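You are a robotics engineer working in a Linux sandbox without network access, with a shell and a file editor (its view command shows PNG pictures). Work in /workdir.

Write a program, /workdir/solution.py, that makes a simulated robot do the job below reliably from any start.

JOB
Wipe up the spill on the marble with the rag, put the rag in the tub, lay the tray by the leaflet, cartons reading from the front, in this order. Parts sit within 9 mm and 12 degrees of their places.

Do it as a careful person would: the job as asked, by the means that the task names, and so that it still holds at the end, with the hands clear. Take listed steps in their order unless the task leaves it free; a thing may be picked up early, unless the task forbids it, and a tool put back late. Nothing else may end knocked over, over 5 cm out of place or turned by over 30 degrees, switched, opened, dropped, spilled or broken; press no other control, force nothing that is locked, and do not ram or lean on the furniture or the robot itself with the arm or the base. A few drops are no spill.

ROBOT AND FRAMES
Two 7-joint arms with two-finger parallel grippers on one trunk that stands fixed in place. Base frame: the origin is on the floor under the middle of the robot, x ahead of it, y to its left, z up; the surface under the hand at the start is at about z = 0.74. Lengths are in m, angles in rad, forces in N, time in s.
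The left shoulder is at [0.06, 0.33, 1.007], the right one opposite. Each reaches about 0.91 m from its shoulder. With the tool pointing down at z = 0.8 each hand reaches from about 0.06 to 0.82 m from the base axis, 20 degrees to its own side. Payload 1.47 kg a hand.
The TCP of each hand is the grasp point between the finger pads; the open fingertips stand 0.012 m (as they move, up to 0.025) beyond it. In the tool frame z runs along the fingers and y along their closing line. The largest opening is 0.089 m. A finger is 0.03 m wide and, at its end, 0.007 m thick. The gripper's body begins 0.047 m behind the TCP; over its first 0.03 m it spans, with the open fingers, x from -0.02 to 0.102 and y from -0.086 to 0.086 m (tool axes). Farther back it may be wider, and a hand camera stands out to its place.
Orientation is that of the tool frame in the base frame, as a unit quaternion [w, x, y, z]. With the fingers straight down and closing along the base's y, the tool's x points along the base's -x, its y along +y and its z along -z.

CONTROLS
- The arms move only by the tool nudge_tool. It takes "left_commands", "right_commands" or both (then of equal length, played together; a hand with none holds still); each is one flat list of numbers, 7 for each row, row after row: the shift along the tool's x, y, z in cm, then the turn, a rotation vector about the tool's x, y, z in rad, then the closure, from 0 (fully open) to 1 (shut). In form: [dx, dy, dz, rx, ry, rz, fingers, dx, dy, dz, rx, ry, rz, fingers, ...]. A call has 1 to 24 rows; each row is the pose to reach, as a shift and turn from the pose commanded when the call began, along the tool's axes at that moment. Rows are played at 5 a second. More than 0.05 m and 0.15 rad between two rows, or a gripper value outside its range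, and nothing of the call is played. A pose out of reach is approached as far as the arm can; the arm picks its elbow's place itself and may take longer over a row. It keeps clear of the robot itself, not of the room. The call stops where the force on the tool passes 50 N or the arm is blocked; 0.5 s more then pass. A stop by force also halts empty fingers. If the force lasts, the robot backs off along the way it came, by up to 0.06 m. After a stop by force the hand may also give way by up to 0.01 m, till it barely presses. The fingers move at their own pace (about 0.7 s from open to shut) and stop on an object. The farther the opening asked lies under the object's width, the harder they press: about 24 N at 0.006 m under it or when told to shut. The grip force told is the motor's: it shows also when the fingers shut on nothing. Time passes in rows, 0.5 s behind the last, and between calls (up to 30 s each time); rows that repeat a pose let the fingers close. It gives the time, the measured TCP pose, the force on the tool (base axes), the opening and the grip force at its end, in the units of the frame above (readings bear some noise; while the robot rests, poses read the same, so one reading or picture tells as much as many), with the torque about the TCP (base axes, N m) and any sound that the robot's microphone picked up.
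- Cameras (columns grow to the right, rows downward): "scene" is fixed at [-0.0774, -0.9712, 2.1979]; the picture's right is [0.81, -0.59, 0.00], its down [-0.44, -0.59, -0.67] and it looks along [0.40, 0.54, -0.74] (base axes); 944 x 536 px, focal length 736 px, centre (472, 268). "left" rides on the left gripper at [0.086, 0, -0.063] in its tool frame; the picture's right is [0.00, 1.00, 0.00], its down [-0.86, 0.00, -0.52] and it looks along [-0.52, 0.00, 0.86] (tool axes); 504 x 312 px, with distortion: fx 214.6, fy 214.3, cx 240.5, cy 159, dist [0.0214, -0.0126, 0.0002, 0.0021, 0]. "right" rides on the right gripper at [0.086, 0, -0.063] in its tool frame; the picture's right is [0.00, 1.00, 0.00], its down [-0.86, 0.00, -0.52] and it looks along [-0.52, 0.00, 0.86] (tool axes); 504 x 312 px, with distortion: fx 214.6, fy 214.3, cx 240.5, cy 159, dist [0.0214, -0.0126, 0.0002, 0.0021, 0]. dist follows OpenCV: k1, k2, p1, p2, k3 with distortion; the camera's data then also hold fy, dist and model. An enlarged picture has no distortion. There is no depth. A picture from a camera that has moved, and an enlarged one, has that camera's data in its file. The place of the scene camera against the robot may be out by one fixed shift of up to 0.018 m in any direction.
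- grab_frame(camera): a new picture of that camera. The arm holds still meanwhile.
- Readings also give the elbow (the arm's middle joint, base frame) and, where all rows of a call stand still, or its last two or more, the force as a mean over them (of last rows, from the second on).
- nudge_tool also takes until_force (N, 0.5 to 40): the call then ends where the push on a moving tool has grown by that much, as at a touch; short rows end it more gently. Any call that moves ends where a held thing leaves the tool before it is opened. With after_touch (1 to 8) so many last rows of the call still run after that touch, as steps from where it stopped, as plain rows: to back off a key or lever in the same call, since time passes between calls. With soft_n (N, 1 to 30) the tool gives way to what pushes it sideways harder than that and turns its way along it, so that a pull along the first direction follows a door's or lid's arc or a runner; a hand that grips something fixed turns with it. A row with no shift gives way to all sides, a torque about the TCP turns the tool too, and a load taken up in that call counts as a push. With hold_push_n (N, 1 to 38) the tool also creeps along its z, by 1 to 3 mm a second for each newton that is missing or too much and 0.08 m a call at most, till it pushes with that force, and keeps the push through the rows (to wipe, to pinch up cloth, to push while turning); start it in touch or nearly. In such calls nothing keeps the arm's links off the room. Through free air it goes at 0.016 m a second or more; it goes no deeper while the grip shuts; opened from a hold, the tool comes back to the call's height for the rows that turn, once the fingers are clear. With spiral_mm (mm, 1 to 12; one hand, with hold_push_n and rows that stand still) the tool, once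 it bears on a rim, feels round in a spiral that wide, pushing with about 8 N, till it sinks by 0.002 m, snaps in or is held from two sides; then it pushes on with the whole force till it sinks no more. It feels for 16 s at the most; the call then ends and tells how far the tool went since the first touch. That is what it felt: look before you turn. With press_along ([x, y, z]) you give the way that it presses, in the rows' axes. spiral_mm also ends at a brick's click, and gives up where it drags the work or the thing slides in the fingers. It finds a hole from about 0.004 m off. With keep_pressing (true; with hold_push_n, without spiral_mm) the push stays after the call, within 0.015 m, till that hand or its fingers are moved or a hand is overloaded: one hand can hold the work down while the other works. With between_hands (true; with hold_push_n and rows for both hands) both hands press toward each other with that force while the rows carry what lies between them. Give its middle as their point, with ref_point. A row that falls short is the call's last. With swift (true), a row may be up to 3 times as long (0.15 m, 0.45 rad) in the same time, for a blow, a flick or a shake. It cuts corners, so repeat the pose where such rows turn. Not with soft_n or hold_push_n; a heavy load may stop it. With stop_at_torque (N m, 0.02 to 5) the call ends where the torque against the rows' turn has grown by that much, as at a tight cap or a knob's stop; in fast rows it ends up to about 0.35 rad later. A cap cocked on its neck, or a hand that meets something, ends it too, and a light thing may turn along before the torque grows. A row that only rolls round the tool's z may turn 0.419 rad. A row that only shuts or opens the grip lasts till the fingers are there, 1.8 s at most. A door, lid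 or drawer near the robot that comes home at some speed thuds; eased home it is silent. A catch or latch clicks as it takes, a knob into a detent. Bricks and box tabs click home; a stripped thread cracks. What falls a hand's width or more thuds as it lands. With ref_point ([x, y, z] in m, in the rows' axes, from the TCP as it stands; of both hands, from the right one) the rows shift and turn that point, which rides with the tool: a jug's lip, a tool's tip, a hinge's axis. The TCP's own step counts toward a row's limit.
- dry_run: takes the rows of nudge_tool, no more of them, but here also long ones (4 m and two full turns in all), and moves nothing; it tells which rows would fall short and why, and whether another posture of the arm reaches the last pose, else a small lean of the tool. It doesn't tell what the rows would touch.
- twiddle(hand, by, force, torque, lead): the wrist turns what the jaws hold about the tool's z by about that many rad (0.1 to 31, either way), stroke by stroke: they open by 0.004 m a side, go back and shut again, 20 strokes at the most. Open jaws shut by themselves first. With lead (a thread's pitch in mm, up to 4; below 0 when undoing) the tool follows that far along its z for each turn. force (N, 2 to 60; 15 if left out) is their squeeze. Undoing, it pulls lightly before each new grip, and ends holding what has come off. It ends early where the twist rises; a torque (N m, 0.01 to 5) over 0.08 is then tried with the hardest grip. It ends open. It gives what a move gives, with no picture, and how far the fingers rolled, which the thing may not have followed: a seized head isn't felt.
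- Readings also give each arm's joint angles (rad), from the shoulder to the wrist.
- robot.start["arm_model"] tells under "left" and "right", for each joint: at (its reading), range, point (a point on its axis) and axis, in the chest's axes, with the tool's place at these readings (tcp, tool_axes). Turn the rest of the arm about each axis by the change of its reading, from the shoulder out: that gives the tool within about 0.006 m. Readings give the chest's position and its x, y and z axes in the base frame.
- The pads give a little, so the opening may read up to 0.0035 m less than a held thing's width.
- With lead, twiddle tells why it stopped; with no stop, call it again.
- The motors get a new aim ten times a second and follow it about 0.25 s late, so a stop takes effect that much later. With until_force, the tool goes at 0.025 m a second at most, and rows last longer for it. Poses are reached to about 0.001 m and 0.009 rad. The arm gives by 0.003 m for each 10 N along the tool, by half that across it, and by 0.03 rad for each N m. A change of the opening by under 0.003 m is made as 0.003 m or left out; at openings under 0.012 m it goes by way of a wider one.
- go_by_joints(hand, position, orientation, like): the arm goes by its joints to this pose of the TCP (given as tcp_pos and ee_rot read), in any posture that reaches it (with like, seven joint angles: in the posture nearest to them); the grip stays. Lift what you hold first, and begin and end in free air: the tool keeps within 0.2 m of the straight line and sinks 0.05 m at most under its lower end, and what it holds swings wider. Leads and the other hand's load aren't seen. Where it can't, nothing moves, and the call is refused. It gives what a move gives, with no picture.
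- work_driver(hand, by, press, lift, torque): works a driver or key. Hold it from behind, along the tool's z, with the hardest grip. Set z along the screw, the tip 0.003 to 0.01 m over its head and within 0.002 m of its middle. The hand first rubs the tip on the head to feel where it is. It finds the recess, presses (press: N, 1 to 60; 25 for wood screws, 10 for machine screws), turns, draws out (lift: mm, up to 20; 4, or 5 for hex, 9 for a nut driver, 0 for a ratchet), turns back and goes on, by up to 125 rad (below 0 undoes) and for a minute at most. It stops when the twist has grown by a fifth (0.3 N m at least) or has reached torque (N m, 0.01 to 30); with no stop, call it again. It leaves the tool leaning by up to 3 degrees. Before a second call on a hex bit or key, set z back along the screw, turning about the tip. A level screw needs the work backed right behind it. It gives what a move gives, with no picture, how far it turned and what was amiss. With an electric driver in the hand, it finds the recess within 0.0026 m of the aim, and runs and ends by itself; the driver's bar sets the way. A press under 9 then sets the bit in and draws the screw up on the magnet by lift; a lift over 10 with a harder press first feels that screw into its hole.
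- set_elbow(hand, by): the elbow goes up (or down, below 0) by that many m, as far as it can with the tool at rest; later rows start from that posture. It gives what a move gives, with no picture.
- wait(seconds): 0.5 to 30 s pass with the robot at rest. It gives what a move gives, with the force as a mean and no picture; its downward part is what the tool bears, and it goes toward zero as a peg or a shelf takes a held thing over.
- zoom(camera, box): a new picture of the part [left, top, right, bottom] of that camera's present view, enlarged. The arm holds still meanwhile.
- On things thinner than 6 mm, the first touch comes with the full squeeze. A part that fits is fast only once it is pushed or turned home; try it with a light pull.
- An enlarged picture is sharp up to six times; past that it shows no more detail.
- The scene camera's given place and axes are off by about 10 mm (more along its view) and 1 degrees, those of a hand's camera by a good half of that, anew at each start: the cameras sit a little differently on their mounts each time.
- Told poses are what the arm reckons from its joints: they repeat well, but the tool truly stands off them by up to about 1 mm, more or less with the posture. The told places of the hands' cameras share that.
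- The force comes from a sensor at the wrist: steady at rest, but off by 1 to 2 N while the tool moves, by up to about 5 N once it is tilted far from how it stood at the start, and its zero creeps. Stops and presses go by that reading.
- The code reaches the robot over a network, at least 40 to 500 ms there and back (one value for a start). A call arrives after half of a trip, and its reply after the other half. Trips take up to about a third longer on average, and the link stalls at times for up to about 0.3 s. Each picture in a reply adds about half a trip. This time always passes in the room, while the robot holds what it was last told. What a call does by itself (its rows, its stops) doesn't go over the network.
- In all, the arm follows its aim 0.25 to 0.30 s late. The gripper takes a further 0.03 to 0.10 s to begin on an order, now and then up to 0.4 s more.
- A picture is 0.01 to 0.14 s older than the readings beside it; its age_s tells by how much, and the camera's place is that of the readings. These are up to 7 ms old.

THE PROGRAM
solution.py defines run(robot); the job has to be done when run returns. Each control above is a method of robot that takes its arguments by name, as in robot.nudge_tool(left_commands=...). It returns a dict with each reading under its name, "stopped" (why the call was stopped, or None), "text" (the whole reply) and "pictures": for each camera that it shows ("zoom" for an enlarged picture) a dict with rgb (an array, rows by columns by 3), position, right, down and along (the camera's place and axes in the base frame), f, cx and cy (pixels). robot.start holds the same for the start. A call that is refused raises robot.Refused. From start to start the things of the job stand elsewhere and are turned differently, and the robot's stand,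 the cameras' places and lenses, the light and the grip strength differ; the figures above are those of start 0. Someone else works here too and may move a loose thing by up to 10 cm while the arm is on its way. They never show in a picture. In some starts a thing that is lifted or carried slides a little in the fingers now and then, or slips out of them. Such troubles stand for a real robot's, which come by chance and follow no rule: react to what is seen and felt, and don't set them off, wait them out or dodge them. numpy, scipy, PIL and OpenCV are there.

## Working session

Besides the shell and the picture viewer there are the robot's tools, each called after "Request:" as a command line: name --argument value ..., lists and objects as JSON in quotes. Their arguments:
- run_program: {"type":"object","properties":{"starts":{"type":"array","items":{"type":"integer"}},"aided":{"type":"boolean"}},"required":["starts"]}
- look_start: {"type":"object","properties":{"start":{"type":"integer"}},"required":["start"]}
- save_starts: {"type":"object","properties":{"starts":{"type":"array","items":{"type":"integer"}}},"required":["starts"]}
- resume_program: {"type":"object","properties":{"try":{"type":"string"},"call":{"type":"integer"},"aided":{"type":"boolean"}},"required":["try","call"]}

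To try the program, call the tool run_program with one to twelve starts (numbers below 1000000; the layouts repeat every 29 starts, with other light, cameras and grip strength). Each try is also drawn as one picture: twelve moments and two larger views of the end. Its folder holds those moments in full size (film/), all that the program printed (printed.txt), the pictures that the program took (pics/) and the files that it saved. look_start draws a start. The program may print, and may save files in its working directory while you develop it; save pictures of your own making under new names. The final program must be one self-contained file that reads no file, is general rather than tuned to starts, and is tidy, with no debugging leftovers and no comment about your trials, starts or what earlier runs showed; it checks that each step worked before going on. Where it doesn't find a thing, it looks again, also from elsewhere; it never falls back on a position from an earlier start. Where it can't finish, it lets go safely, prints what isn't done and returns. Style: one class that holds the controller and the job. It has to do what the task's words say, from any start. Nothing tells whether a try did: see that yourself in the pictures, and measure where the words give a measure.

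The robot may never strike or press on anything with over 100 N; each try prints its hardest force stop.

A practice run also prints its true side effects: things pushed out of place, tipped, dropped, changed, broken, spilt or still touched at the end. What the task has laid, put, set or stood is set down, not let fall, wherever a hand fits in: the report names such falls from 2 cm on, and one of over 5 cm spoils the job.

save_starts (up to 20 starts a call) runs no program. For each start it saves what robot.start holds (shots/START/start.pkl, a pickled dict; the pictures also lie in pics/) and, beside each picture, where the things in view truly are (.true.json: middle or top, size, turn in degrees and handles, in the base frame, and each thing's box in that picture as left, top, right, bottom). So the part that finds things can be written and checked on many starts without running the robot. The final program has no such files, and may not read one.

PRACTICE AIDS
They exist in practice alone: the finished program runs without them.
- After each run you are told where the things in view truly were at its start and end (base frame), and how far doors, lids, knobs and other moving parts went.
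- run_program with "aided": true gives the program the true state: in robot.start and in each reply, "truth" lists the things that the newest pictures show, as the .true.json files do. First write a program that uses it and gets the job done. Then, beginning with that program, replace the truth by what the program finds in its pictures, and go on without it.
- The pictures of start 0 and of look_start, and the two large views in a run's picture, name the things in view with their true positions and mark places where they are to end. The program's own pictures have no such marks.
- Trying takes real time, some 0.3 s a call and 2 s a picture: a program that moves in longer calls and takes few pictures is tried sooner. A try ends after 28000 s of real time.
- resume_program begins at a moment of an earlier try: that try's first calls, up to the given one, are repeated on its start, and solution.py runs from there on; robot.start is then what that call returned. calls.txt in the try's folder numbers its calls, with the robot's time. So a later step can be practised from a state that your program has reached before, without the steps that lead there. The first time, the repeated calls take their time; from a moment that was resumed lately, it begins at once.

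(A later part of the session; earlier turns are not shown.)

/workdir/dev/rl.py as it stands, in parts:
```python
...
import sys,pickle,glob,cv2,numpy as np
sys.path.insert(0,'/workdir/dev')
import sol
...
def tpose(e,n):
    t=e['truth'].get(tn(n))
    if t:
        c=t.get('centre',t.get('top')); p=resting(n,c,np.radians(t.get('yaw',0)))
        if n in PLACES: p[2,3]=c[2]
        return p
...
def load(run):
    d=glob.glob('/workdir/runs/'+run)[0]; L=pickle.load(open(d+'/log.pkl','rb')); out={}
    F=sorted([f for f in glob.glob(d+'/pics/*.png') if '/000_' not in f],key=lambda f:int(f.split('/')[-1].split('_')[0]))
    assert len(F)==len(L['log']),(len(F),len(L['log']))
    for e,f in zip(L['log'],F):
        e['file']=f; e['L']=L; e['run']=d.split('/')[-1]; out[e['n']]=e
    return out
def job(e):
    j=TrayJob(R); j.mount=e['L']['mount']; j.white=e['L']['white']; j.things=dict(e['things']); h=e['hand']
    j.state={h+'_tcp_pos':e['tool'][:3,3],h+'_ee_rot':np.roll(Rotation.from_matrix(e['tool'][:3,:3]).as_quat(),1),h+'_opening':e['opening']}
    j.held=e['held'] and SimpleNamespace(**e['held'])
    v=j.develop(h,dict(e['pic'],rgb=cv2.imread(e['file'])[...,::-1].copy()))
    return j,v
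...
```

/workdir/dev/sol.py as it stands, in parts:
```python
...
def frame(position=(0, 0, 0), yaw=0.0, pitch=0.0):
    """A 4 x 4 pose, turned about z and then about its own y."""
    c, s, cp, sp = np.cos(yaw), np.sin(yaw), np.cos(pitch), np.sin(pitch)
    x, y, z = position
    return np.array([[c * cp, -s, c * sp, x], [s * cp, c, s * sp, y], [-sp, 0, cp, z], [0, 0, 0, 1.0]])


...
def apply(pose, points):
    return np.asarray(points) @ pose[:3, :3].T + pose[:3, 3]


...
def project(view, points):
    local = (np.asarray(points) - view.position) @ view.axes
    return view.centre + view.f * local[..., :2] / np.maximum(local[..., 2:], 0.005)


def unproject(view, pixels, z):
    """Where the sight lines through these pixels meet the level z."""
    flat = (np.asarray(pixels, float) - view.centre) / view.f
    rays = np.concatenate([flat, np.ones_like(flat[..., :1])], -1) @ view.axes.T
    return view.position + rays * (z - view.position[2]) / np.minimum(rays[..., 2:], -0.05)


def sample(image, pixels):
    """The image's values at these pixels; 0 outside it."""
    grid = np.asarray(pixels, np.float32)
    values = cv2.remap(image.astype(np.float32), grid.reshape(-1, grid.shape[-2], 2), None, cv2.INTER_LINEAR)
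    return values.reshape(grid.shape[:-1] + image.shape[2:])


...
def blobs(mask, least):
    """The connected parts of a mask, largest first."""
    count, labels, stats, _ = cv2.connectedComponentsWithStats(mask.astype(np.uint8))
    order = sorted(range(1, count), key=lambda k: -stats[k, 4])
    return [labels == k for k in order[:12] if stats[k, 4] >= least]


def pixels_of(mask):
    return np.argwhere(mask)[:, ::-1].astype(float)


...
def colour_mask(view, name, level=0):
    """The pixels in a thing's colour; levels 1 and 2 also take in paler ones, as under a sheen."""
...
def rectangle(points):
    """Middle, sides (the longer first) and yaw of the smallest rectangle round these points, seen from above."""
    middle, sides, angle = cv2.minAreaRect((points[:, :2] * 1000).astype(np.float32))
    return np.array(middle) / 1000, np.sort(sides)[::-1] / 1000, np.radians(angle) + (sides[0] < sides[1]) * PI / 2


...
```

Request:
run_program --starts '[2,3,6,11,13,14,15,18]' --aided true

```text
start 2: the program ran to its end; ended at 515 s after 326 calls; force stops 0; side effects: none; picture: runs/018_start2/film.png
truly, at the start (base frame, m): rag middle [0.558, -0.352, 0.751], its own corners [[0.521, -0.287, 0.743], [0.513, -0.304, 0.745], [0.494, -0.304, 0.743], [0.511, -0.291, 0.758]], 30% lying open; tub top [0.728, -0.4, 0.744], turned -90.0 degrees; guest tray middle [0.599, 0.081, 0.748], turned -90.0 degrees; dental kit carton middle [0.451, 0.293, 0.749], turned -97.0 degrees; comb carton middle [0.548, 0.388, 0.749], turned -71.0 degrees; soap carton middle [0.737, 0.453, 0.749], turned -77.0 degrees; shower cap carton middle [0.673, 0.265, 0.749], turned -90.0 degrees; sewing kit carton middle [0.657, 0.336, 0.749], turned -89.0 degrees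; shampoo bottle middle [0.501, -0.261, 0.769], turned -94.0 degrees; conditioner bottle middle [0.625, -0.179, 0.769], turned 114.0 degrees; bath gel bottle middle [0.683, -0.264, 0.769], turned 76.0 degrees
truly, at the end (base frame, m): rag middle [0.558, -0.352, 0.751], its own corners [[0.521, -0.287, 0.743], [0.513, -0.304, 0.745], [0.494, -0.304, 0.743], [0.511, -0.291, 0.758]], 30% lying open; tub top [0.728, -0.4, 0.744], turned -90.0 degrees; guest tray middle [0.599, 0.081, 0.748], turned -90.0 degrees; dental kit carton middle [0.59, 0.059, 0.752], turned -90.0 degrees; comb carton middle [0.544, 0.06, 0.752], turned -89.0 degrees; soap carton middle [0.644, 0.125, 0.752], turned -90.0 degrees; shower cap carton middle [0.644, 0.057, 0.752], turned -90.0 degrees; sewing kit carton middle [0.644, -0.012, 0.752], turned -90.0 degrees; shampoo bottle middle [0.648, 0.185, 0.772], turned -34.0 degrees; conditioner bottle middle [0.601, 0.187, 0.772], turned 123.0 degrees; bath gel bottle middle [0.553, 0.186, 0.772], turned 15.0 degrees
done: finding the things
done: wiping up the spill
done: putting the rag in the tub
the dental kit is in its place
the comb is in its place
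the sewing kit is in its place
the shower cap is in its place
the soap is in its place
DROPPED bath gel
the bath gel is in its place
the conditioner is in its place
the shampoo is in its place
done: laying the tray
TRUE -90.0 dental 0,-0 0 t0 | comb -1,0 1 t0 | sewing 4,1 0 t0 | shower 2,1 0 t0 | soap 1,1 0 t0 | bath g 1,2  t0 | condit -0,2  t0 | shampo 2,1  t0
calls 326 pics 112 sim 514.8 real 446

start 3: the program ran to its end; ended at 705 s after 421 calls; force stops 0; side effects: none; picture: runs/018_start3/film.png
truly, at the start (base frame, m): rag middle [0.558, -0.302, 0.751], its own corners [[0.521, -0.237, 0.743], [0.513, -0.254, 0.745], [0.494, -0.254, 0.743], [0.511, -0.241, 0.758]], 30% lying open; tub top [0.728, -0.35, 0.744], turned -90.0 degrees; guest tray middle [0.597, 0.093, 0.748], turned -83.0 degrees; dental kit carton middle [0.471, 0.381, 0.749], turned -59.0 degrees; comb carton middle [0.579, 0.367, 0.749], turned -98.0 degrees; soap carton middle [0.731, 0.482, 0.749], turned -115.0 degrees; shower cap carton middle [0.655, 0.3, 0.749], turned -109.0 degrees; sewing kit carton middle [0.683, 0.403, 0.749], turned -86.0 degrees; shampoo bottle middle [0.647, -0.139, 0.769], turned 106.0 degrees; conditioner bottle middle [0.696, -0.135, 0.769], turned -108.0 degrees; bath gel bottle middle [0.816, -0.188, 0.769], turned 80.0 degrees
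truly, at the end (base frame, m): rag middle [0.558, -0.302, 0.751], its own corners [[0.521, -0.237, 0.743], [0.513, -0.254, 0.745], [0.494, -0.254, 0.743], [0.511, -0.241, 0.758]], 30% lying open; guest tray middle [0.597, 0.093, 0.748], turned -83.0 degrees; dental kit carton middle [0.591, 0.07, 0.752], turned -83.0 degrees; comb carton middle [0.546, 0.062, 0.752], turned -83.0 degrees; soap carton middle [0.636, 0.14, 0.752], turned -83.0 degrees; shower cap carton middle [0.646, 0.075, 0.752], turned -81.0 degrees; sewing kit carton middle [0.653, 0.006, 0.752], turned -83.0 degrees; shampoo bottle middle [0.632, 0.203, 0.772], turned 12.0 degrees; conditioner bottle middle [0.584, 0.198, 0.772], turned 68.0 degrees; bath gel bottle middle [0.538, 0.191, 0.772], turned 19.0 degrees
done: finding the things
done: wiping up the spill
done: putting the rag in the tub
the dental kit is in its place
the comb is in its place
the sewing kit is in its place
DROPPED shower cap
the shower cap is in its place
the soap is in its place
DROPPED bath gel
the bath gel is in its place
DROPPED conditioner
the conditioner is in its place
DROPPED shampoo
the shampoo is in its place
done: laying the tray
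TRUE -83.0 dental 0,-0 0 t0 | comb 3,1 0 t0 | sewing 4,1 0 t0 | shower 2,2 2 t0 | soap 3,0 0 t0 | bath g 2,1  t0 | condit 0,-0  t0 | shampo 1,0  t0
calls 421 pics 143 sim 704.5 real 592

start 6: the program ran to its end; ended at 633 s after 375 calls; force stops 0; side effects: none; picture: runs/018_start6/film.png
truly, at the start (base frame, m): rag middle [0.558, -0.302, 0.751], its own corners [[0.521, -0.237, 0.743], [0.513, -0.254, 0.745], [0.494, -0.254, 0.743], [0.511, -0.241, 0.758]], 30% lying open; tub top [0.728, -0.35, 0.744], turned -90.0 degrees; guest tray middle [0.596, 0.092, 0.748], turned -78.0 degrees; dental kit carton middle [0.405, 0.333, 0.749], turned 63.0 degrees; comb carton middle [0.532, 0.373, 0.749], turned -69.0 degrees; soap carton middle [0.707, 0.513, 0.749], turned 60.0 degrees; shower cap carton middle [0.714, 0.325, 0.749], turned -65.0 degrees; sewing kit carton middle [0.68, 0.414, 0.749], turned -108.0 degrees; shampoo bottle middle [0.615, -0.115, 0.769], turned -142.0 degrees; conditioner bottle middle [0.744, -0.016, 0.769], turned -106.0 degrees; bath gel bottle middle [0.592, -0.198, 0.769], turned 136.0 degrees; tub middle [0.728, -0.35, 0.76], turned -90.0 degrees
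truly, at the end (base frame, m): rag middle [0.558, -0.302, 0.751], its own corners [[0.521, -0.237, 0.743], [0.513, -0.254, 0.745], [0.494, -0.254, 0.743], [0.511, -0.241, 0.758]], 30% lying open; guest tray middle [0.596, 0.092, 0.748], turned -78.0 degrees; dental kit carton middle [0.592, 0.068, 0.752], turned -78.0 degrees; comb carton middle [0.546, 0.058, 0.752], turned -78.0 degrees; soap carton middle [0.629, 0.145, 0.752], turned -79.0 degrees; shower cap carton middle [0.644, 0.077, 0.752], turned -78.0 degrees; sewing kit carton middle [0.658, 0.013, 0.752], turned -78.0 degrees; shampoo bottle middle [0.621, 0.208, 0.772], turned -81.0 degrees; conditioner bottle middle [0.574, 0.198, 0.772], turned -105.0 degrees; bath gel bottle middle [0.528, 0.185, 0.772], turned 157.0 degrees
done: finding the things
done: wiping up the spill
done: putting the rag in the tub
DROPPED dental kit
the dental kit is in its place
DROPPED comb
the comb is in its place
DROPPED sewing kit
the sewing kit is in its place
the shower cap is in its place
DROPPED soap
the soap is in its place
the bath gel is in its place
the conditioner is in its place
the shampoo is in its place
done: laying the tray
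TRUE -78.0 dental 1,-0 0 t0 | comb 1,-1 0 t0 | sewing 1,0 0 t0 | shower 3,-0 0 t0 | soap 0,-1 -1 t0 | bath g 1,1  t0 | condit -2,1  t0 | shampo -2,1  t0
calls 375 pics 132 sim 633.3 real 526

start 11: the program ran to its end; ended at 511 s after 330 calls; force stops 0; side effects: none; picture: runs/018_start11/film.png
truly, at the start (base frame, m): rag middle [0.558, -0.352, 0.751], its own corners [[0.521, -0.288, 0.743], [0.513, -0.304, 0.745], [0.494, -0.305, 0.743], [0.511, -0.292, 0.758]], 30% lying open; tub top [0.728, -0.4, 0.744], turned -90.0 degrees; guest tray middle [0.61, 0.058, 0.748], turned 51.0 degrees; dental kit carton middle [0.473, 0.361, 0.749], turned -81.0 degrees; comb carton middle [0.59, 0.392, 0.749], turned -81.0 degrees; soap carton middle [0.67, 0.441, 0.749], turned -86.0 degrees; shower cap carton middle [0.668, 0.272, 0.749], turned -95.0 degrees; sewing kit carton middle [0.733, 0.352, 0.749], turned -79.0 degrees; shampoo bottle middle [0.631, -0.158, 0.769], turned -161.0 degrees; conditioner bottle middle [0.674, -0.219, 0.769], turned 101.0 degrees; bath gel bottle middle [0.821, 0.042, 0.769], turned 71.0 degrees; tub middle [0.728, -0.4, 0.76], turned -90.0 degrees
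truly, at the end (base frame, m): rag middle [0.558, -0.352, 0.751], its own corners [[0.521, -0.288, 0.743], [0.513, -0.304, 0.745], [0.494, -0.305, 0.743], [0.511, -0.292, 0.758]], 30% lying open; guest tray middle [0.614, 0.05, 0.748], turned 85.0 degrees; dental kit carton middle [0.604, 0.029, 0.752], turned -94.0 degrees; comb carton middle [0.558, 0.03, 0.752], turned -94.0 degrees; soap carton middle [0.662, 0.091, 0.752], turned -95.0 degrees; shower cap carton middle [0.656, 0.023, 0.752], turned -94.0 degrees; sewing kit carton middle [0.65, -0.042, 0.752], turned -94.0 degrees; shampoo bottle middle [0.672, 0.151, 0.772], turned -115.0 degrees; conditioner bottle middle [0.623, 0.156, 0.772], turned 166.0 degrees; bath gel bottle middle [0.575, 0.159, 0.772], turned 98.0 degrees
done: finding the things
done: wiping up the spill
done: putting the rag in the tub
the dental kit is in its place
DROPPED comb
the comb is in its place
DROPPED sewing kit
the sewing kit is in its place
the shower cap is in its place
the soap is in its place
the bath gel is in its place
the conditioner is in its place
the shampoo is in its place
done: laying the tray
TRUE 85.0 dental -0,1 1 t0 | comb 3,1 1 t0 | sewing -0,-0 1 t0 | shower 1,0 1 t0 | soap -0,0 0 t0 | bath g 1,-0  t0 | condit -0,-0  t0 | shampo 0,1  t0
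calls 330 pics 114 sim 510.5 real 436

start 13: the program ran to its end; ended at 436 s after 333 calls; force stops 0; side effects: none; picture: runs/018_start13/film.png
truly, at the start (base frame, m): rag middle [0.558, -0.302, 0.751], its own corners [[0.521, -0.237, 0.743], [0.513, -0.254, 0.745], [0.494, -0.254, 0.743], [0.511, -0.241, 0.758]], 30% lying open; tub top [0.728, -0.35, 0.744], turned -90.0 degrees; guest tray middle [0.652, 0.119, 0.748], turned -99.0 degrees; dental kit carton middle [0.512, 0.446, 0.749], turned -82.0 degrees; comb carton middle [0.614, 0.4, 0.749], turned -89.0 degrees; soap carton middle [0.77, 0.401, 0.749], turned -86.0 degrees; shower cap carton middle [0.708, 0.321, 0.749], turned -97.0 degrees; sewing kit carton middle [0.68, 0.447, 0.749], turned -84.0 degrees; shampoo bottle middle [0.684, -0.166, 0.769], turned -42.0 degrees; conditioner bottle middle [0.595, -0.111, 0.769], turned 103.0 degrees; bath gel bottle middle [0.695, -0.093, 0.769], turned -159.0 degrees; tub middle [0.728, -0.35, 0.76], turned -90.0 degrees
truly, at the end (base frame, m): rag middle [0.558, -0.302, 0.751], its own corners [[0.521, -0.237, 0.743], [0.513, -0.254, 0.745], [0.494, -0.254, 0.743], [0.511, -0.241, 0.758]], 30% lying open; tub top [0.728, -0.35, 0.744], turned -90.0 degrees; guest tray middle [0.652, 0.119, 0.748], turned -99.0 degrees; dental kit carton middle [0.641, 0.099, 0.752], turned -99.0 degrees; comb carton middle [0.595, 0.106, 0.752], turned -99.0 degrees; soap carton middle [0.702, 0.157, 0.752], turned -99.0 degrees; shower cap carton middle [0.692, 0.09, 0.752], turned -99.0 degrees; sewing kit carton middle [0.683, 0.022, 0.752], turned -98.0 degrees; shampoo bottle middle [0.716, 0.216, 0.772], turned 0.0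 degrees; conditioner bottle middle [0.668, 0.222, 0.772], turned 124.0 degrees; bath gel bottle middle [0.621, 0.23, 0.772], turned -119.0 degrees
done: finding the things
done: wiping up the spill
done: putting the rag in the tub
the dental kit is in its place
the comb is in its place
the sewing kit is in its place
DROPPED shower cap
the shower cap is in its place
DROPPED soap
the soap is in its place
DROPPED bath gel
the bath gel is in its place
the conditioner is in its place
the shampoo is in its place
done: laying the tray
TRUE -99.0 dental -1,1 0 t0 | comb -0,1 0 t0 | sewing 2,2 1 t0 | shower 0,0 0 t0 | soap -0,-1 0 t0 | bath g 1,0  t0 | condit 2,-0  t0 | shampo 0,0  t0
calls 333 pics 130 sim 435.5 real 396

start 14: the program ran to its end; ended at 809 s after 442 calls; force stops 0; side effects: none; picture: runs/018_start14/film.png
truly, at the start (base frame, m): rag middle [0.608, -0.302, 0.751], its own corners [[0.571, -0.237, 0.743], [0.563, -0.254, 0.745], [0.544, -0.254, 0.743], [0.561, -0.241, 0.758]], 30% lying open; tub top [0.778, -0.35, 0.744], turned -90.0 degrees; guest tray middle [0.663, 0.105, 0.748], turned 27.0 degrees; dental kit carton middle [0.567, 0.435, 0.749], turned -103.0 degrees; comb carton middle [0.642, 0.375, 0.749], turned -95.0 degrees; soap carton middle [0.824, 0.358, 0.749], turned -96.0 degrees; shower cap carton middle [0.719, 0.344, 0.749], turned -98.0 degrees; sewing kit carton middle [0.724, 0.437, 0.749], turned -76.0 degrees; shampoo bottle middle [0.677, -0.21, 0.769], turned 18.0 degrees; conditioner bottle middle [0.593, -0.109, 0.769], turned -25.0 degrees; bath gel bottle middle [0.715, -0.101, 0.769], turned 28.0 degrees
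truly, at the end (base frame, m): rag middle [0.608, -0.302, 0.751], its own corners [[0.571, -0.237, 0.743], [0.563, -0.254, 0.745], [0.544, -0.254, 0.743], [0.561, -0.241, 0.758]], 30% lying open; tub top [0.778, -0.35, 0.744], turned -90.0 degrees; guest tray middle [0.652, 0.094, 0.748], turned 83.0 degrees; dental kit carton middle [0.644, 0.072, 0.752], turned -97.0 degrees; comb carton middle [0.595, 0.08, 0.752], turned -97.0 degrees; soap carton middle [0.701, 0.133, 0.752], turned -96.0 degrees; shower cap carton middle [0.693, 0.066, 0.752], turned -97.0 degrees; sewing kit carton middle [0.685, 0.0, 0.752], turned -97.0 degrees; shampoo bottle middle [0.713, 0.193, 0.772], turned -150.0 degrees; conditioner bottle middle [0.665, 0.199, 0.772], turned -2.0 degrees; bath gel bottle middle [0.617, 0.203, 0.772], turned 11.0 degrees
done: finding the things
done: wiping up the spill
done: putting the rag in the tub
the dental kit is in its place
DROPPED comb
the comb is in its place
the sewing kit is in its place
DROPPED shower cap
the shower cap is in its place
the soap is in its place
the bath gel is in its place
the conditioner is in its place
DROPPED shampoo
the shampoo is in its place
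done: laying the tray
TRUE 83.0 dental 1,3 -0 t0 | comb -1,0 -0 t0 | sewing 0,0 -0 t0 | shower 1,0 -0 t0 | soap 0,-0 1 t0 | bath g 2,-0  t0 | condit 0,0  t0 | shampo 0,0  t0
calls 442 pics 170 sim 808.2 real 634

start 15: the program ran to its end; ended at 799 s after 577 calls; force stops 0; side effects: none; picture: runs/018_start15/film.png
truly, at the start (base frame, m): rag middle [0.558, -0.302, 0.751], its own corners [[0.521, -0.237, 0.743], [0.513, -0.254, 0.745], [0.494, -0.254, 0.743], [0.511, -0.241, 0.758]], 30% lying open; tub top [0.728, -0.35, 0.744], turned -90.0 degrees; guest tray middle [0.593, 0.138, 0.748], turned 158.0 degrees; dental kit carton middle [0.473, 0.418, 0.749], turned -118.0 degrees; comb carton middle [0.566, 0.426, 0.749], turned -94.0 degrees; soap carton middle [0.767, 0.427, 0.749], turned -109.0 degrees; shower cap carton middle [0.675, 0.358, 0.749], turned -92.0 degrees; sewing kit carton middle [0.76, 0.332, 0.749], turned -126.0 degrees; shampoo bottle middle [0.605, -0.112, 0.769], turned -38.0 degrees; conditioner bottle middle [0.734, -0.059, 0.769], turned -63.0 degrees; bath gel bottle middle [0.71, -0.142, 0.769], turned -133.0 degrees; tub middle [0.728, -0.35, 0.76], turned -90.0 degrees
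truly, at the end (base frame, m): rag middle [0.558, -0.302, 0.751], its own corners [[0.521, -0.237, 0.743], [0.513, -0.254, 0.745], [0.494, -0.254, 0.743], [0.511, -0.241, 0.758]], 30% lying open; tub top [0.728, -0.35, 0.744], turned -90.0 degrees; guest tray middle [0.594, 0.139, 0.748], turned 90.0 degrees; dental kit carton middle [0.586, 0.116, 0.752], turned -90.0 degrees; comb carton middle [0.539, 0.116, 0.752], turned -89.0 degrees; soap carton middle [0.637, 0.184, 0.752], turned -89.0 degrees; shower cap carton middle [0.638, 0.117, 0.752], turned -89.0 degrees; sewing kit carton middle [0.638, 0.048, 0.752], turned -90.0 degrees; shampoo bottle middle [0.64, 0.246, 0.772], turned -84.0 degrees; conditioner bottle middle [0.593, 0.244, 0.772], turned -23.0 degrees; bath gel bottle middle [0.545, 0.244, 0.772], turned -94.0 degrees
done: finding the things
done: wiping up the spill
done: putting the rag in the tub
DROPPED dental kit
the dental kit is in its place
the comb slipped out of the hand
the comb is in its place
the sewing kit is in its place
the shower cap is in its place
the soap is in its place
the bath gel slipped out of the hand
the bath gel is in its place
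DROPPED conditioner
the conditioner slipped out of the hand
the conditioner is in its place
DROPPED shampoo
the shampoo is in its place
the soap is in its place
done: laying the tray
TRUE 90.0 dental 1,1 0 t0 | comb 1,0 1 t0 | sewing 2,0 0 t0 | shower 0,0 1 t0 | soap 0,-1 1 t0 | bath g 1,-1  t0 | condit 1,-1  t0 | shampo -1,-2  t0
calls 577 pics 235 sim 798.7 real 724

start 18: the program ran to its end; ended at 671 s after 342 calls; force stops 0; side effects: none; picture: runs/018_start18/film.png
truly, at the start (base frame, m): rag middle [0.558, -0.302, 0.751], its own corners [[0.521, -0.237, 0.743], [0.513, -0.254, 0.745], [0.494, -0.254, 0.743], [0.511, -0.241, 0.758]], 30% lying open; tub top [0.728, -0.35, 0.744], turned -90.0 degrees; guest tray middle [0.635, 0.106, 0.748], turned 62.0 degrees; dental kit carton middle [0.414, 0.332, 0.749], turned -115.0 degrees; comb carton middle [0.557, 0.388, 0.749], turned -72.0 degrees; soap carton middle [0.694, 0.503, 0.749], turned -64.0 degrees; shower cap carton middle [0.712, 0.326, 0.749], turned -75.0 degrees; sewing kit carton middle [0.774, 0.414, 0.749], turned -84.0 degrees; shampoo bottle middle [0.66, -0.2, 0.769], turned 130.0 degrees; conditioner bottle middle [0.756, -0.172, 0.769], turned 113.0 degrees; bath gel bottle middle [0.706, -0.116, 0.769], turned -149.0 degrees
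truly, at the end (base frame, m): rag middle [0.558, -0.302, 0.751], its own corners [[0.521, -0.237, 0.743], [0.513, -0.254, 0.745], [0.494, -0.254, 0.743], [0.511, -0.241, 0.758]], 30% lying open; tub top [0.728, -0.35, 0.744], turned -90.0 degrees; guest tray middle [0.636, 0.098, 0.748], turned 85.0 degrees; dental kit carton middle [0.627, 0.078, 0.752], turned -95.0 degrees; comb carton middle [0.579, 0.081, 0.752], turned -95.0 degrees; soap carton middle [0.683, 0.14, 0.752], turned -95.0 degrees; shower cap carton middle [0.678, 0.072, 0.752], turned -94.0 degrees; sewing kit carton middle [0.671, 0.004, 0.752], turned -94.0 degrees; shampoo bottle middle [0.692, 0.201, 0.772], turned 74.0 degrees; conditioner bottle middle [0.644, 0.205, 0.772], turned 28.0 degrees; bath gel bottle middle [0.597, 0.208, 0.772], turned -163.0 degrees
done: finding the things
done: wiping up the spill
done: putting the rag in the tub
the dental kit is in its place
the comb is in its place
the sewing kit is in its place
the shower cap is in its place
the soap is in its place
the bath gel is in its place
DROPPED conditioner
the conditioner is in its place
the shampoo is in its place
done: laying the tray
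TRUE 85.0 dental -1,1 0 t0 | comb -0,-0 0 t0 | sewing 2,-1 1 t0 | shower 0,0 1 t0 | soap -1,-1 0 t0 | bath g -0,-0  t0 | condit -1,-1  t0 | shampo -1,-1  t0
calls 342 pics 129 sim 671.1 real 526
```

```bash
cd /workdir; for s in 2 3 6 11 13 14 15 18; do echo "== $s"; grep -E 'DROP|PROPPED|LYING|STOP|SOUND|untwist|REFUSED|picked False|tilt [1-9][0-9]|NO' runs/018_start$s/spy.txt | awk -F'[][ ]' '$2>42' | sed -E 's/ [0-9]+s r[0-9]+//' | tr -s ' ' | cut -c1-120; done
```

```text
== 2
[105] untwist left [2.724, -0.665, -2.059, 1.829, -0.67, 1.065, -0.649]
[177] locate left soap NO
[192] DROP bath gel [0.562 0.162 0.822 3.971 0.25 ]
[200] locate right bath gel at [0.544 0.135] err [0.5 1.5] 0.0 tilt 89 LYING PROPPED z 0.773/0.772 tilt 90
[200] locate right tray NO
[208] locate right bath gel at [0.546 0.137] err [2.5 2.6] 0.0 tilt 89 LYING PROPPED z 0.772/0.772 tilt 90
[229] locate right shampoo NO
[318] locate left soap NO
== 3
[120] DROP shower cap [ 6.490e-01 1.880e-01 8.040e-01 3.037e+00 -1.000e-03]
[128] locate left shower cap at [0.655 0.248] err [0.3 0.9] 0.2 tilt 30 PROPPED z 0.760/0.761 tilt 27
[132] locate left shower cap at [0.655 0.248] err [0.4 0.8] 0.2 tilt 30 PROPPED z 0.760/0.761 tilt 27
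[165] untwist left [2.96, -0.897, -2.21, 1.349, -0.728, 1.253, 0.906]
[206] DROP bath gel [0.56 0.095 0.849 3.97 0.4 ]
[214] locate right bath gel at [0.558 0.083] err [-0.5 -0.6] 0.0 tilt 90 LYING PROPPED z 0.773/0.773 tilt 90
[220] locate right bath gel at [0.559 0.083] err [ 0.5 -0.8] 0.0 tilt 90 LYING PROPPED z 0.773/0.773 tilt 90
[269] DROP conditioner [0.626 0.053 0.821 3.304 0.049]
[277] locate right conditioner at [0.593 0.048] err [-0.8 -1.3] 0.0 tilt 89 LYING PROPPED z 0.772/0.772 tilt 90
[284] locate right conditioner at [0.593 0.048] err [-1. -1.3] 0.0 tilt 89 LYING PROPPED z 0.772/0.772 tilt 90
[337] DROP shampoo [0.63 0.177 0.822 3.364 0.65 ]
[345] locate left shampoo at [0.62 0.193] err [-0.3 -0. ] 0.0 tilt 90 LYING PROPPED z 0.754/0.755 tilt 90
[353] locate left shampoo at [0.62 0.193] err [-0.3 0.3] 0.0 tilt 90 LYING PROPPED z 0.754/0.755 tilt 90
[372] locate left shampoo at [0.44 0.059] err [ 0.3 -0.9] 0.0 tilt 90 LYING PROPPED z 0.751/0.751 tilt 90
== 6
[54] DROP dental kit [ 5.350e-01 1.490e-01 8.070e-01 2.467e+00 -2.000e-03]
[62] locate left dental kit at [0.535 0.162] err [-0.6 -0.3] 0.2 tilt 6 PROPPED z 0.760/0.761 tilt 5
[62] locate left tray NO
[65] locate left tray NO
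[68] locate left dental kit at [0.535 0.161] err [-0.6 -0.7] 0.2 tilt 6 PROPPED z 0.761/0.761 tilt 6
[115] DROP comb [ 0.543 0.073 0.806 1.779 -0. ]
[131] picked False 0.0329 [0.08, 0.103, 0.133, 2.234, 0.632, 0.707, -1.606]
[164] DROP sewing kit [0.659 0.154 0.807 3.169 0.251]
[172] locate left sewing kit at [0.679 0.194] err [ 0.3 -1.1] -0.9 tilt 24 PROPPED z 0.759/0.759 tilt 22
[175] locate left sewing kit at [0.679 0.194] err [ 0.2 -1.1] -0.7 tilt 24 PROPPED z 0.759/0.759 tilt 22
[243] DROP soap [0.633 0.178 0.807 1.972 0.25 ]
[251] locate left soap at [0.634 0.196] err [ 1.1 -0.7] 0.2 tilt 13 PROPPED z 0.759/0.759 tilt 16
[256] locate left soap at [0.634 0.197] err [ 1. -0.5] 0.4 tilt 13 PROPPED z 0.759/0.759 tilt 16
[276] picked False 0.0887 [0.897, 0.127, -0.22, 2.227, 0.042, 0.792, 0.625]
== 11
[91] picked False 0.0445 [0.578, 0.422, -0.806, 1.901, 0.372, 0.97, -1.813]
[103] DROP comb [0.557 0.071 0.807 1.509 0. ]
[111] locate left comb at [0.552 0.108] err [0.4 0. ] 0.6 tilt 5 PROPPED z 0.759/0.759 tilt 4
[113] locate left comb at [0.552 0.108] err [ 0.5 -0.4] 0.5 tilt 5 PROPPED z 0.759/0.759 tilt 4
[127] untwist left [2.756, 0.513, -1.887, 2.599, 0.536, 0.613, 0.443]
[133] locate left comb NO
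[167] DROP sewing kit [ 0.651 -0.019 0.807 3.081 0.25 ]
[317] locate left sewing kit NO
[319] locate left soap NO
== 13
[123] DROP shower cap [0.691 0.137 0.807 2.997 0.25 ]
[167] DROP soap [0.697 0.157 0.807 2.992 0.25 ]
[211] DROP bath gel [0.64 0.121 0.821 3.39 0.451]
[225] locate left bath gel at [0.65 0.119] err [ 0.8 -0. ] 0.0 tilt 0 PROPPED z 0.790/0.790 tilt 0
[257] untwist left [2.485, -0.696, -2.089, 1.705, -0.654, 1.143, 0.26]
[296] picked False 0.0403 [0.569, 0.929, 0.192, 0.946, -0.175, 0.833, 0.038]
== 14
[91] DROP comb [ 0.611 0.184 0.807 1.46 -0. ]
[99] locate left comb at [0.617 0.215] err [ 0.3 -0.1] 0.0 tilt 6 PROPPED z 0.762/0.763 tilt 6
[100] locate left tray NO
[103] locate left tray NO
[105] locate left tray NO
[107] locate left tray NO
[110] locate left tray NO
[112] locate left tray NO
[115] locate left tray NO
[118] locate left tray NO
[121] locate left tray NO
[123] locate left tray NO
[126] locate left tray NO
[133] locate left tray NO
[137] locate left tray NO
[139] locate left tray NO
[141] locate left tray NO
[142] locate left dental kit NO
[143] locate left comb NO
[149] locate left comb at [0.617 0.214] err [ 0.4 -0.6] -0.2 tilt 6 PROPPED z 0.762/0.763 tilt 6
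[167] locate left comb NO
[224] DROP shower cap [0.699 0.182 0.807 3.018 0.25 ]
[232] locate left shower cap at [0.706 0.212] err [ 0.8 -0.8] 0.1 tilt 21 PROPPED z 0.760/0.761 tilt 18
[237] locate left shower cap at [0.706 0.212] err [ 0.5 -0.6] -0.1 tilt 21 PROPPED z 0.760/0.761 tilt 18
[257] picked False 0.0889 [0.169, 0.077, 0.464, 2.346, -0.34, 0.553, 0.909]
[332] locate left bath gel at [0.618 0.219] err [ 1.1 15.5] 0.0 tilt 0 LYING PROPPED z 0.761/0.772 tilt 76
[371] DROP shampoo [0.694 0.138 0.834 1.731 0.4 ]
[387] locate left shampoo at [0.696 0.133] err [0.9 0.6] 0.0 tilt 90 LYING PROPPED z 0.772/0.773 tilt 90
[406] untwist left [-1.421, 0.422, 1.977, 2.489, -0.77, 0.534, 0.557]
== 15
[70] DROP dental kit [0.576 0.125 0.806 4.686 0. ]
[78] locate left dental kit at [0.558 0.188] err [0.1 0.9] 0.3 tilt 4 PROPPED z 0.759/0.759 tilt 4
[79] locate left tray NO
[81] locate left tray NO
[83] locate left tray NO
[86] locate left tray NO
[90] locate left tray NO
[93] locate left tray NO
[96] locate left tray NO
[99] locate left tray NO
[102] locate left tray NO
[104] locate left tray NO
[110] locate left tray NO
[112] locate left tray NO
[114] locate left tray NO
[117] locate left tray NO
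[117] locate left dental kit NO
[120] locate left dental kit at [0.558 0.188] err [-0.2 0.7] 0.4 tilt 4 PROPPED z 0.759/0.759 tilt 4
[120] untwist left [-1.689, 0.356, 1.976, 2.416, -0.639, 0.539, 0.464]
[171] STOP stopped in row 4 (left hand): the held thing left the tool; the commanded pose is now the measured one
[269] locate left soap NO
[285] STOP stopped in row 5 (left hand): the held thing left the tool; the commanded pose is now the measured one
[314] untwist left [1.834, 0.333, -1.492, 2.637, 0.353, -0.079, 0.271]
[332] DROP conditioner [0.614 0.217 0.834 1.906 0. ]
[340] locate left conditioner at [0.641 0.238] err [1.1 0.2] 0.0 tilt 90 LYING PROPPED z 0.754/0.755 tilt 90
[344] locate left sewing kit NO
[348] locate left conditioner at [0.641 0.238] err [1.2 0.2] 0.0 tilt 90 LYING PROPPED z 0.754/0.755 tilt 90
[361] STOP stopped in row 9 (left hand): the held thing left the tool; the commanded pose is now the measured one
[363] untwist left [-0.565, -1.049, 1.431, 2.789, -0.543, -0.162, 1.716]
[378] locate left conditioner at [0.359 0.062] err [-4.8 0.5] 0.0 tilt 90 LYING PROPPED z 0.751/0.752 tilt 90
[395] untwist left [-0.824, 0.22, 1.831, 2.695, -1.89, 1.072, 2.529]
[432] DROP shampoo [0.632 0.198 0.822 3.211 0.25 ]
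[440] locate left shampoo at [0.638 0.22 ] err [ 2.3 11. ] 0.0 tilt 91 LYING PROPPED z 0.767/0.772 tilt 113
[446] locate left soap NO
[449] locate left shampoo at [0.638 0.22 ] err [ 2.2 11.1] 0.0 tilt 91 LYING PROPPED z 0.769/0.772 tilt 116
[454] picked False 0.0888 [0.25, 0.475, -0.122, 1.66, 0.204, 1.012, 1.491]
[458] locate left shampoo at [0.638 0.22 ] err [ 2.5 10.7] 0.0 tilt 91 LYING PROPPED z 0.771/0.772 tilt 118
[476] locate left conditioner at [0.603 0.26 ] err [10.3 16.4] 0.0 tilt 0 LYING PROPPED z 0.754/0.772 tilt 90
[477] locate left shampoo at [0.441 0.067] err [1.4 0.4] 0.0 tilt 90 LYING PROPPED z 0.751/0.752 tilt 90
[492] untwist left [-0.703, -1.031, 1.892, 2.773, 0.55, -0.276, 0.962]
[526] locate left soap NO
[536] locate left soap NO
[558] locate left soap NO
[569] locate left soap NO
== 18
[215] DROP conditioner [0.653 0.058 0.834 4.232 0. ]
[226] locate right shower cap NO
[229] locate right conditioner at [0.656 0.085] err [0.8 2.1] 0.0 tilt 89 LYING PROPPED z 0.772/0.772 tilt 90
[232] locate right conditioner at [0.648 0.059] err [ -7.5 -24. ] 0.0 tilt 89 LYING PROPPED z 0.770/0.772 tilt 118
[233] locate right shower cap NO
[236] locate right conditioner at [0.659 0.092] err [4.2 8.7] 0.0 tilt 89 LYING PROPPED z 0.772/0.772 tilt 90
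[237] locate right shower cap NO
[240] locate right shower cap NO
[249] picked False 0.0888 [0.051, 0.74, 0.243, 1.299, 0.328, 1.187, 1.339]
[252] locate left conditioner at [0.646 0.062] err [ -8.6 -21.4] 0.0 tilt 89 LYING PROPPED z 0.766/0.772 tilt 111
[254] locate left conditioner at [0.646 0.062] err [ -8.6 -21.4] 0.0 tilt 89 LYING PROPPED z 0.766/0.772 tilt 111
[256] picked False 0.0888 [0.108, 0.747, 0.499, 1.307, -0.396, 1.185, -1.255]
[259] locate left conditioner at [0.655 0.084] err [-0.2 1. ] 0.0 tilt 89 LYING PROPPED z 0.772/0.772 tilt 90
[261] locate left conditioner at [0.655 0.084] err [-0.2 1. ] 0.0 tilt 89 LYING PROPPED z 0.772/0.772 tilt 90
```

```bash
cd /workdir && python dev/rl.py 018_start14:tray:100,103 018_start15:tray:79 018_start6:tray:65 018_start14:bath:332 018_start15:cond:476,378 018_start15:sham:440,458 018_start18:cond:229,232,236,252,259 018_start2:soap:177 018_start15:soap:526 2>&1 | tail -3
```

```text
(no output)
```

View /workdir/tmp/a.png

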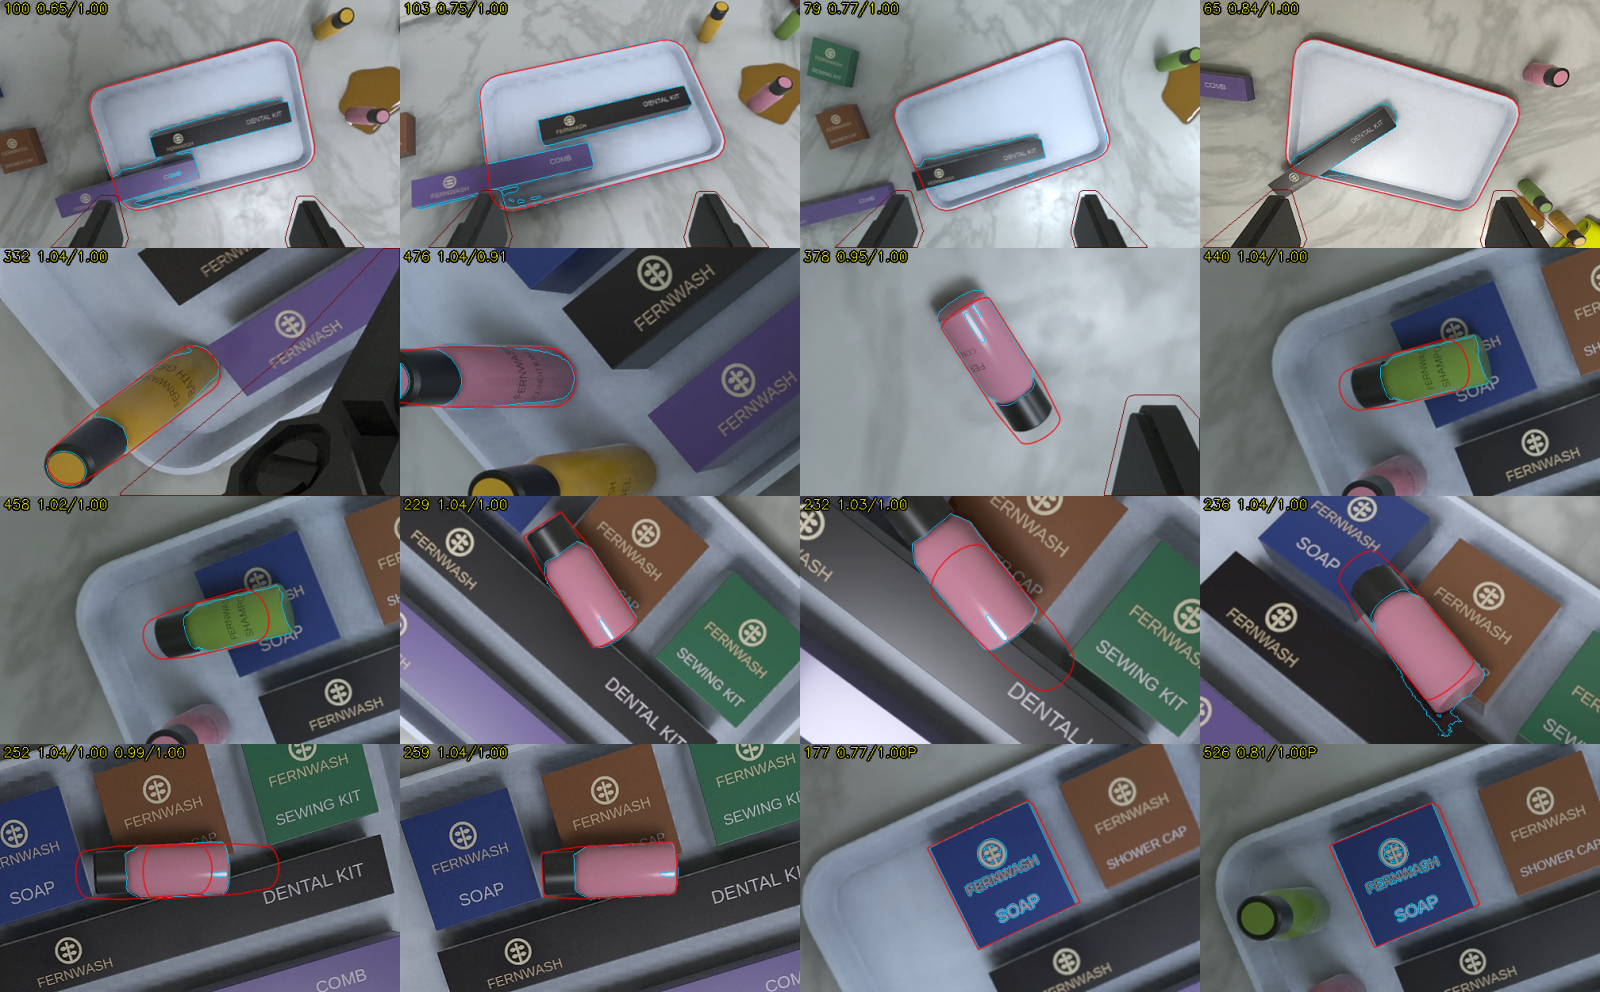

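```bash
cd /workdir && cat > tmp/fp.py <<'E'
import sys; sys.path.insert(0,'/workdir/dev')
from rl import *
ims=[]
for run,n,name in (('018_start18',259,'conditioner'),('018_start15',378,'conditioner'),('018_start3',372,'shampoo')):
    e=load(run)[n]; j,v=job(e); t=tpose(e,name)
    b=blobs(colour_mask(v,name,0),50)[0]; yaw=rectangle(unproject(v,pixels_of(b),t[2,3]))[2]
    xs=np.arange(-0.04,0.04,0.00016); ys=np.arange(-0.02,0.02,0.00016)
    g=np.stack(np.broadcast_arrays(xs[None,:],ys[:,None],0),-1)
    im=sample(v.rgb,project(v,apply(frame(t[:3,3],yaw),g))); im=(255*(im/255.)**0.6).astype(np.uint8)
    for x in range(-35,36,5): c=int((x/1000+0.04)/0.00016); cv2.line(im,(c,0),(c,20),(255,0,0),1); cv2.putText(im,str(x),(c-10,34),0,0.35,(255,0,0),1)
    ims.append(im); print(apply(np.linalg.inv(frame(t[:3,3],yaw)),v.position))
cv2.imwrite('tmp/a.png',np.hstack(ims)[...,::-1])
E
python tmp/fp.py; cat tmp/v2.py tmp/v3.py
```

```text
[0.01430777 0.00111756 0.30805026]
[-0.09037171  0.01414705  0.27023272]
[-0.00997568 -0.01182351  0.24231385]
import sys,pickle,time; sys.path.insert(0,'dev')
from rl import *
D=pickle.load(open('tmp/D.pkl','rb'))
PER={'small':PI/2,'long':PI,'tray':PI,'tub':PI}
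def views():
    for s in sorted({p['start'] for p in D}):
        for h in SIDE:
            Q=[p for p in D if p['start']==s and p['hand']==h]
            white=marble_colour([straighten(p['raw']) for p in Q[1:5]])
            for p in Q:
                v=straighten(p['raw']); 
                Rt=v.axes@np.linalg.inv(np.array([[0,1,0],[-0.8556,0,-0.5176],[-0.5176,0,0.8556]]).T)
                T=np.eye(4); T[:3,:3]=Rt; T[:3,3]=v.position-Rt@CAMERA
                v=remount(v,p['mount'])
                for b in finger_blocks(WIDEST): v.valid&=~morph(painted(v,apply(T,b)),cv2.MORPH_DILATE,2)
                v.T=p['T']; v.file=p['file']
                yield add_colours(v,white)
out=[]; j=TrayJob(R); t0=time.time()
for i,v in enumerate(views()):
    for n,k in KIND.items():
        if k not in sys.argv[1:]: continue
        P=tpose(dict(truth=v.T),n)
        if P is None: continue
        ts=share_seen(v,apply(P,HULL[k])); 
        c=[(p,a,share_seen(v,apply(p,HULL[k]))) for p,a in j.sightings(v,n,0.1)]
        rp=None
        for p,a,s in c:
            if k in LOGO and gap(p,P)<0.01 and s>0.9:
                r=read_print(v,n,p); rp='none' if r is None else ('ok' if abs(wrap(yaw_of(r)-yaw_of(P)))<0.3 else 'WRONG')
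        out.append(dict(i=i,n=n,ts=ts,mm=millimetre(v,P),rp=rp,zoom='zoom' in v.file,start='000_' in v.file,c=[((p[:2,3]-P[:2,3])*1000,np.degrees(wrap(yaw_of(p)-yaw_of(P),PER[k])) if k in PER else 0,a,s,p[2,2]>0.5,p[:2,3]) for p,a,s in c]))
pickle.dump(out,open('tmp/out.pkl','wb')); print(time.time()-t0)
import pickle,numpy as np,collections
O=pickle.load(open('tmp/out.pkl','rb'))
for n in dict.fromkeys(o['n'] for o in O):
    E=[];miss=[];false=[]
    for o in O:
        if o['n']!=n: continue
        g=[c for c in o['c'] if c[2]>0.8 and c[3]>0.8]
        near=[c for c in g if np.hypot(*c[0])<30]
        if near:
            c=max(near,key=lambda c:c[2]); E.append([*c[0],c[1],c[2],o['i'],c[4]])
        elif o['ts']>0.9: miss.append((o['i'],round(max([c[2] for c in o['c'] if np.hypot(*c[0])<30]+[0]),2)))
        false+=[(o['i'],round(c[2],2),tuple(c[5].round(2).tolist())) for c in g if np.hypot(*c[0])>=30]
    E=np.array(E); d=np.hypot(E[:,0],E[:,1])
    print(n,len(E),'mean',E[:,:2].mean(0).round(1),'d50/90/max',np.percentile(d,[50,90,100]).round(1),'worst',int(E[d.argmax(),4]),'yaw max',abs(E[:,2]).max().round(1),'agree10',np.percentile(E[:,3],10).round(2),'lying',E[E[:,5]==0,4])
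    print('   miss',[(a,float(b)) for a,b in miss]); print('   false',[(a,float(b),c) for a,b,c in false][:6],len(false))
    r=collections.Counter((o['zoom'],round(o['mm']),o['rp']) for o in O if o['n']==n and o['rp'])
    if r: print('   print',sorted(r.items()))
```

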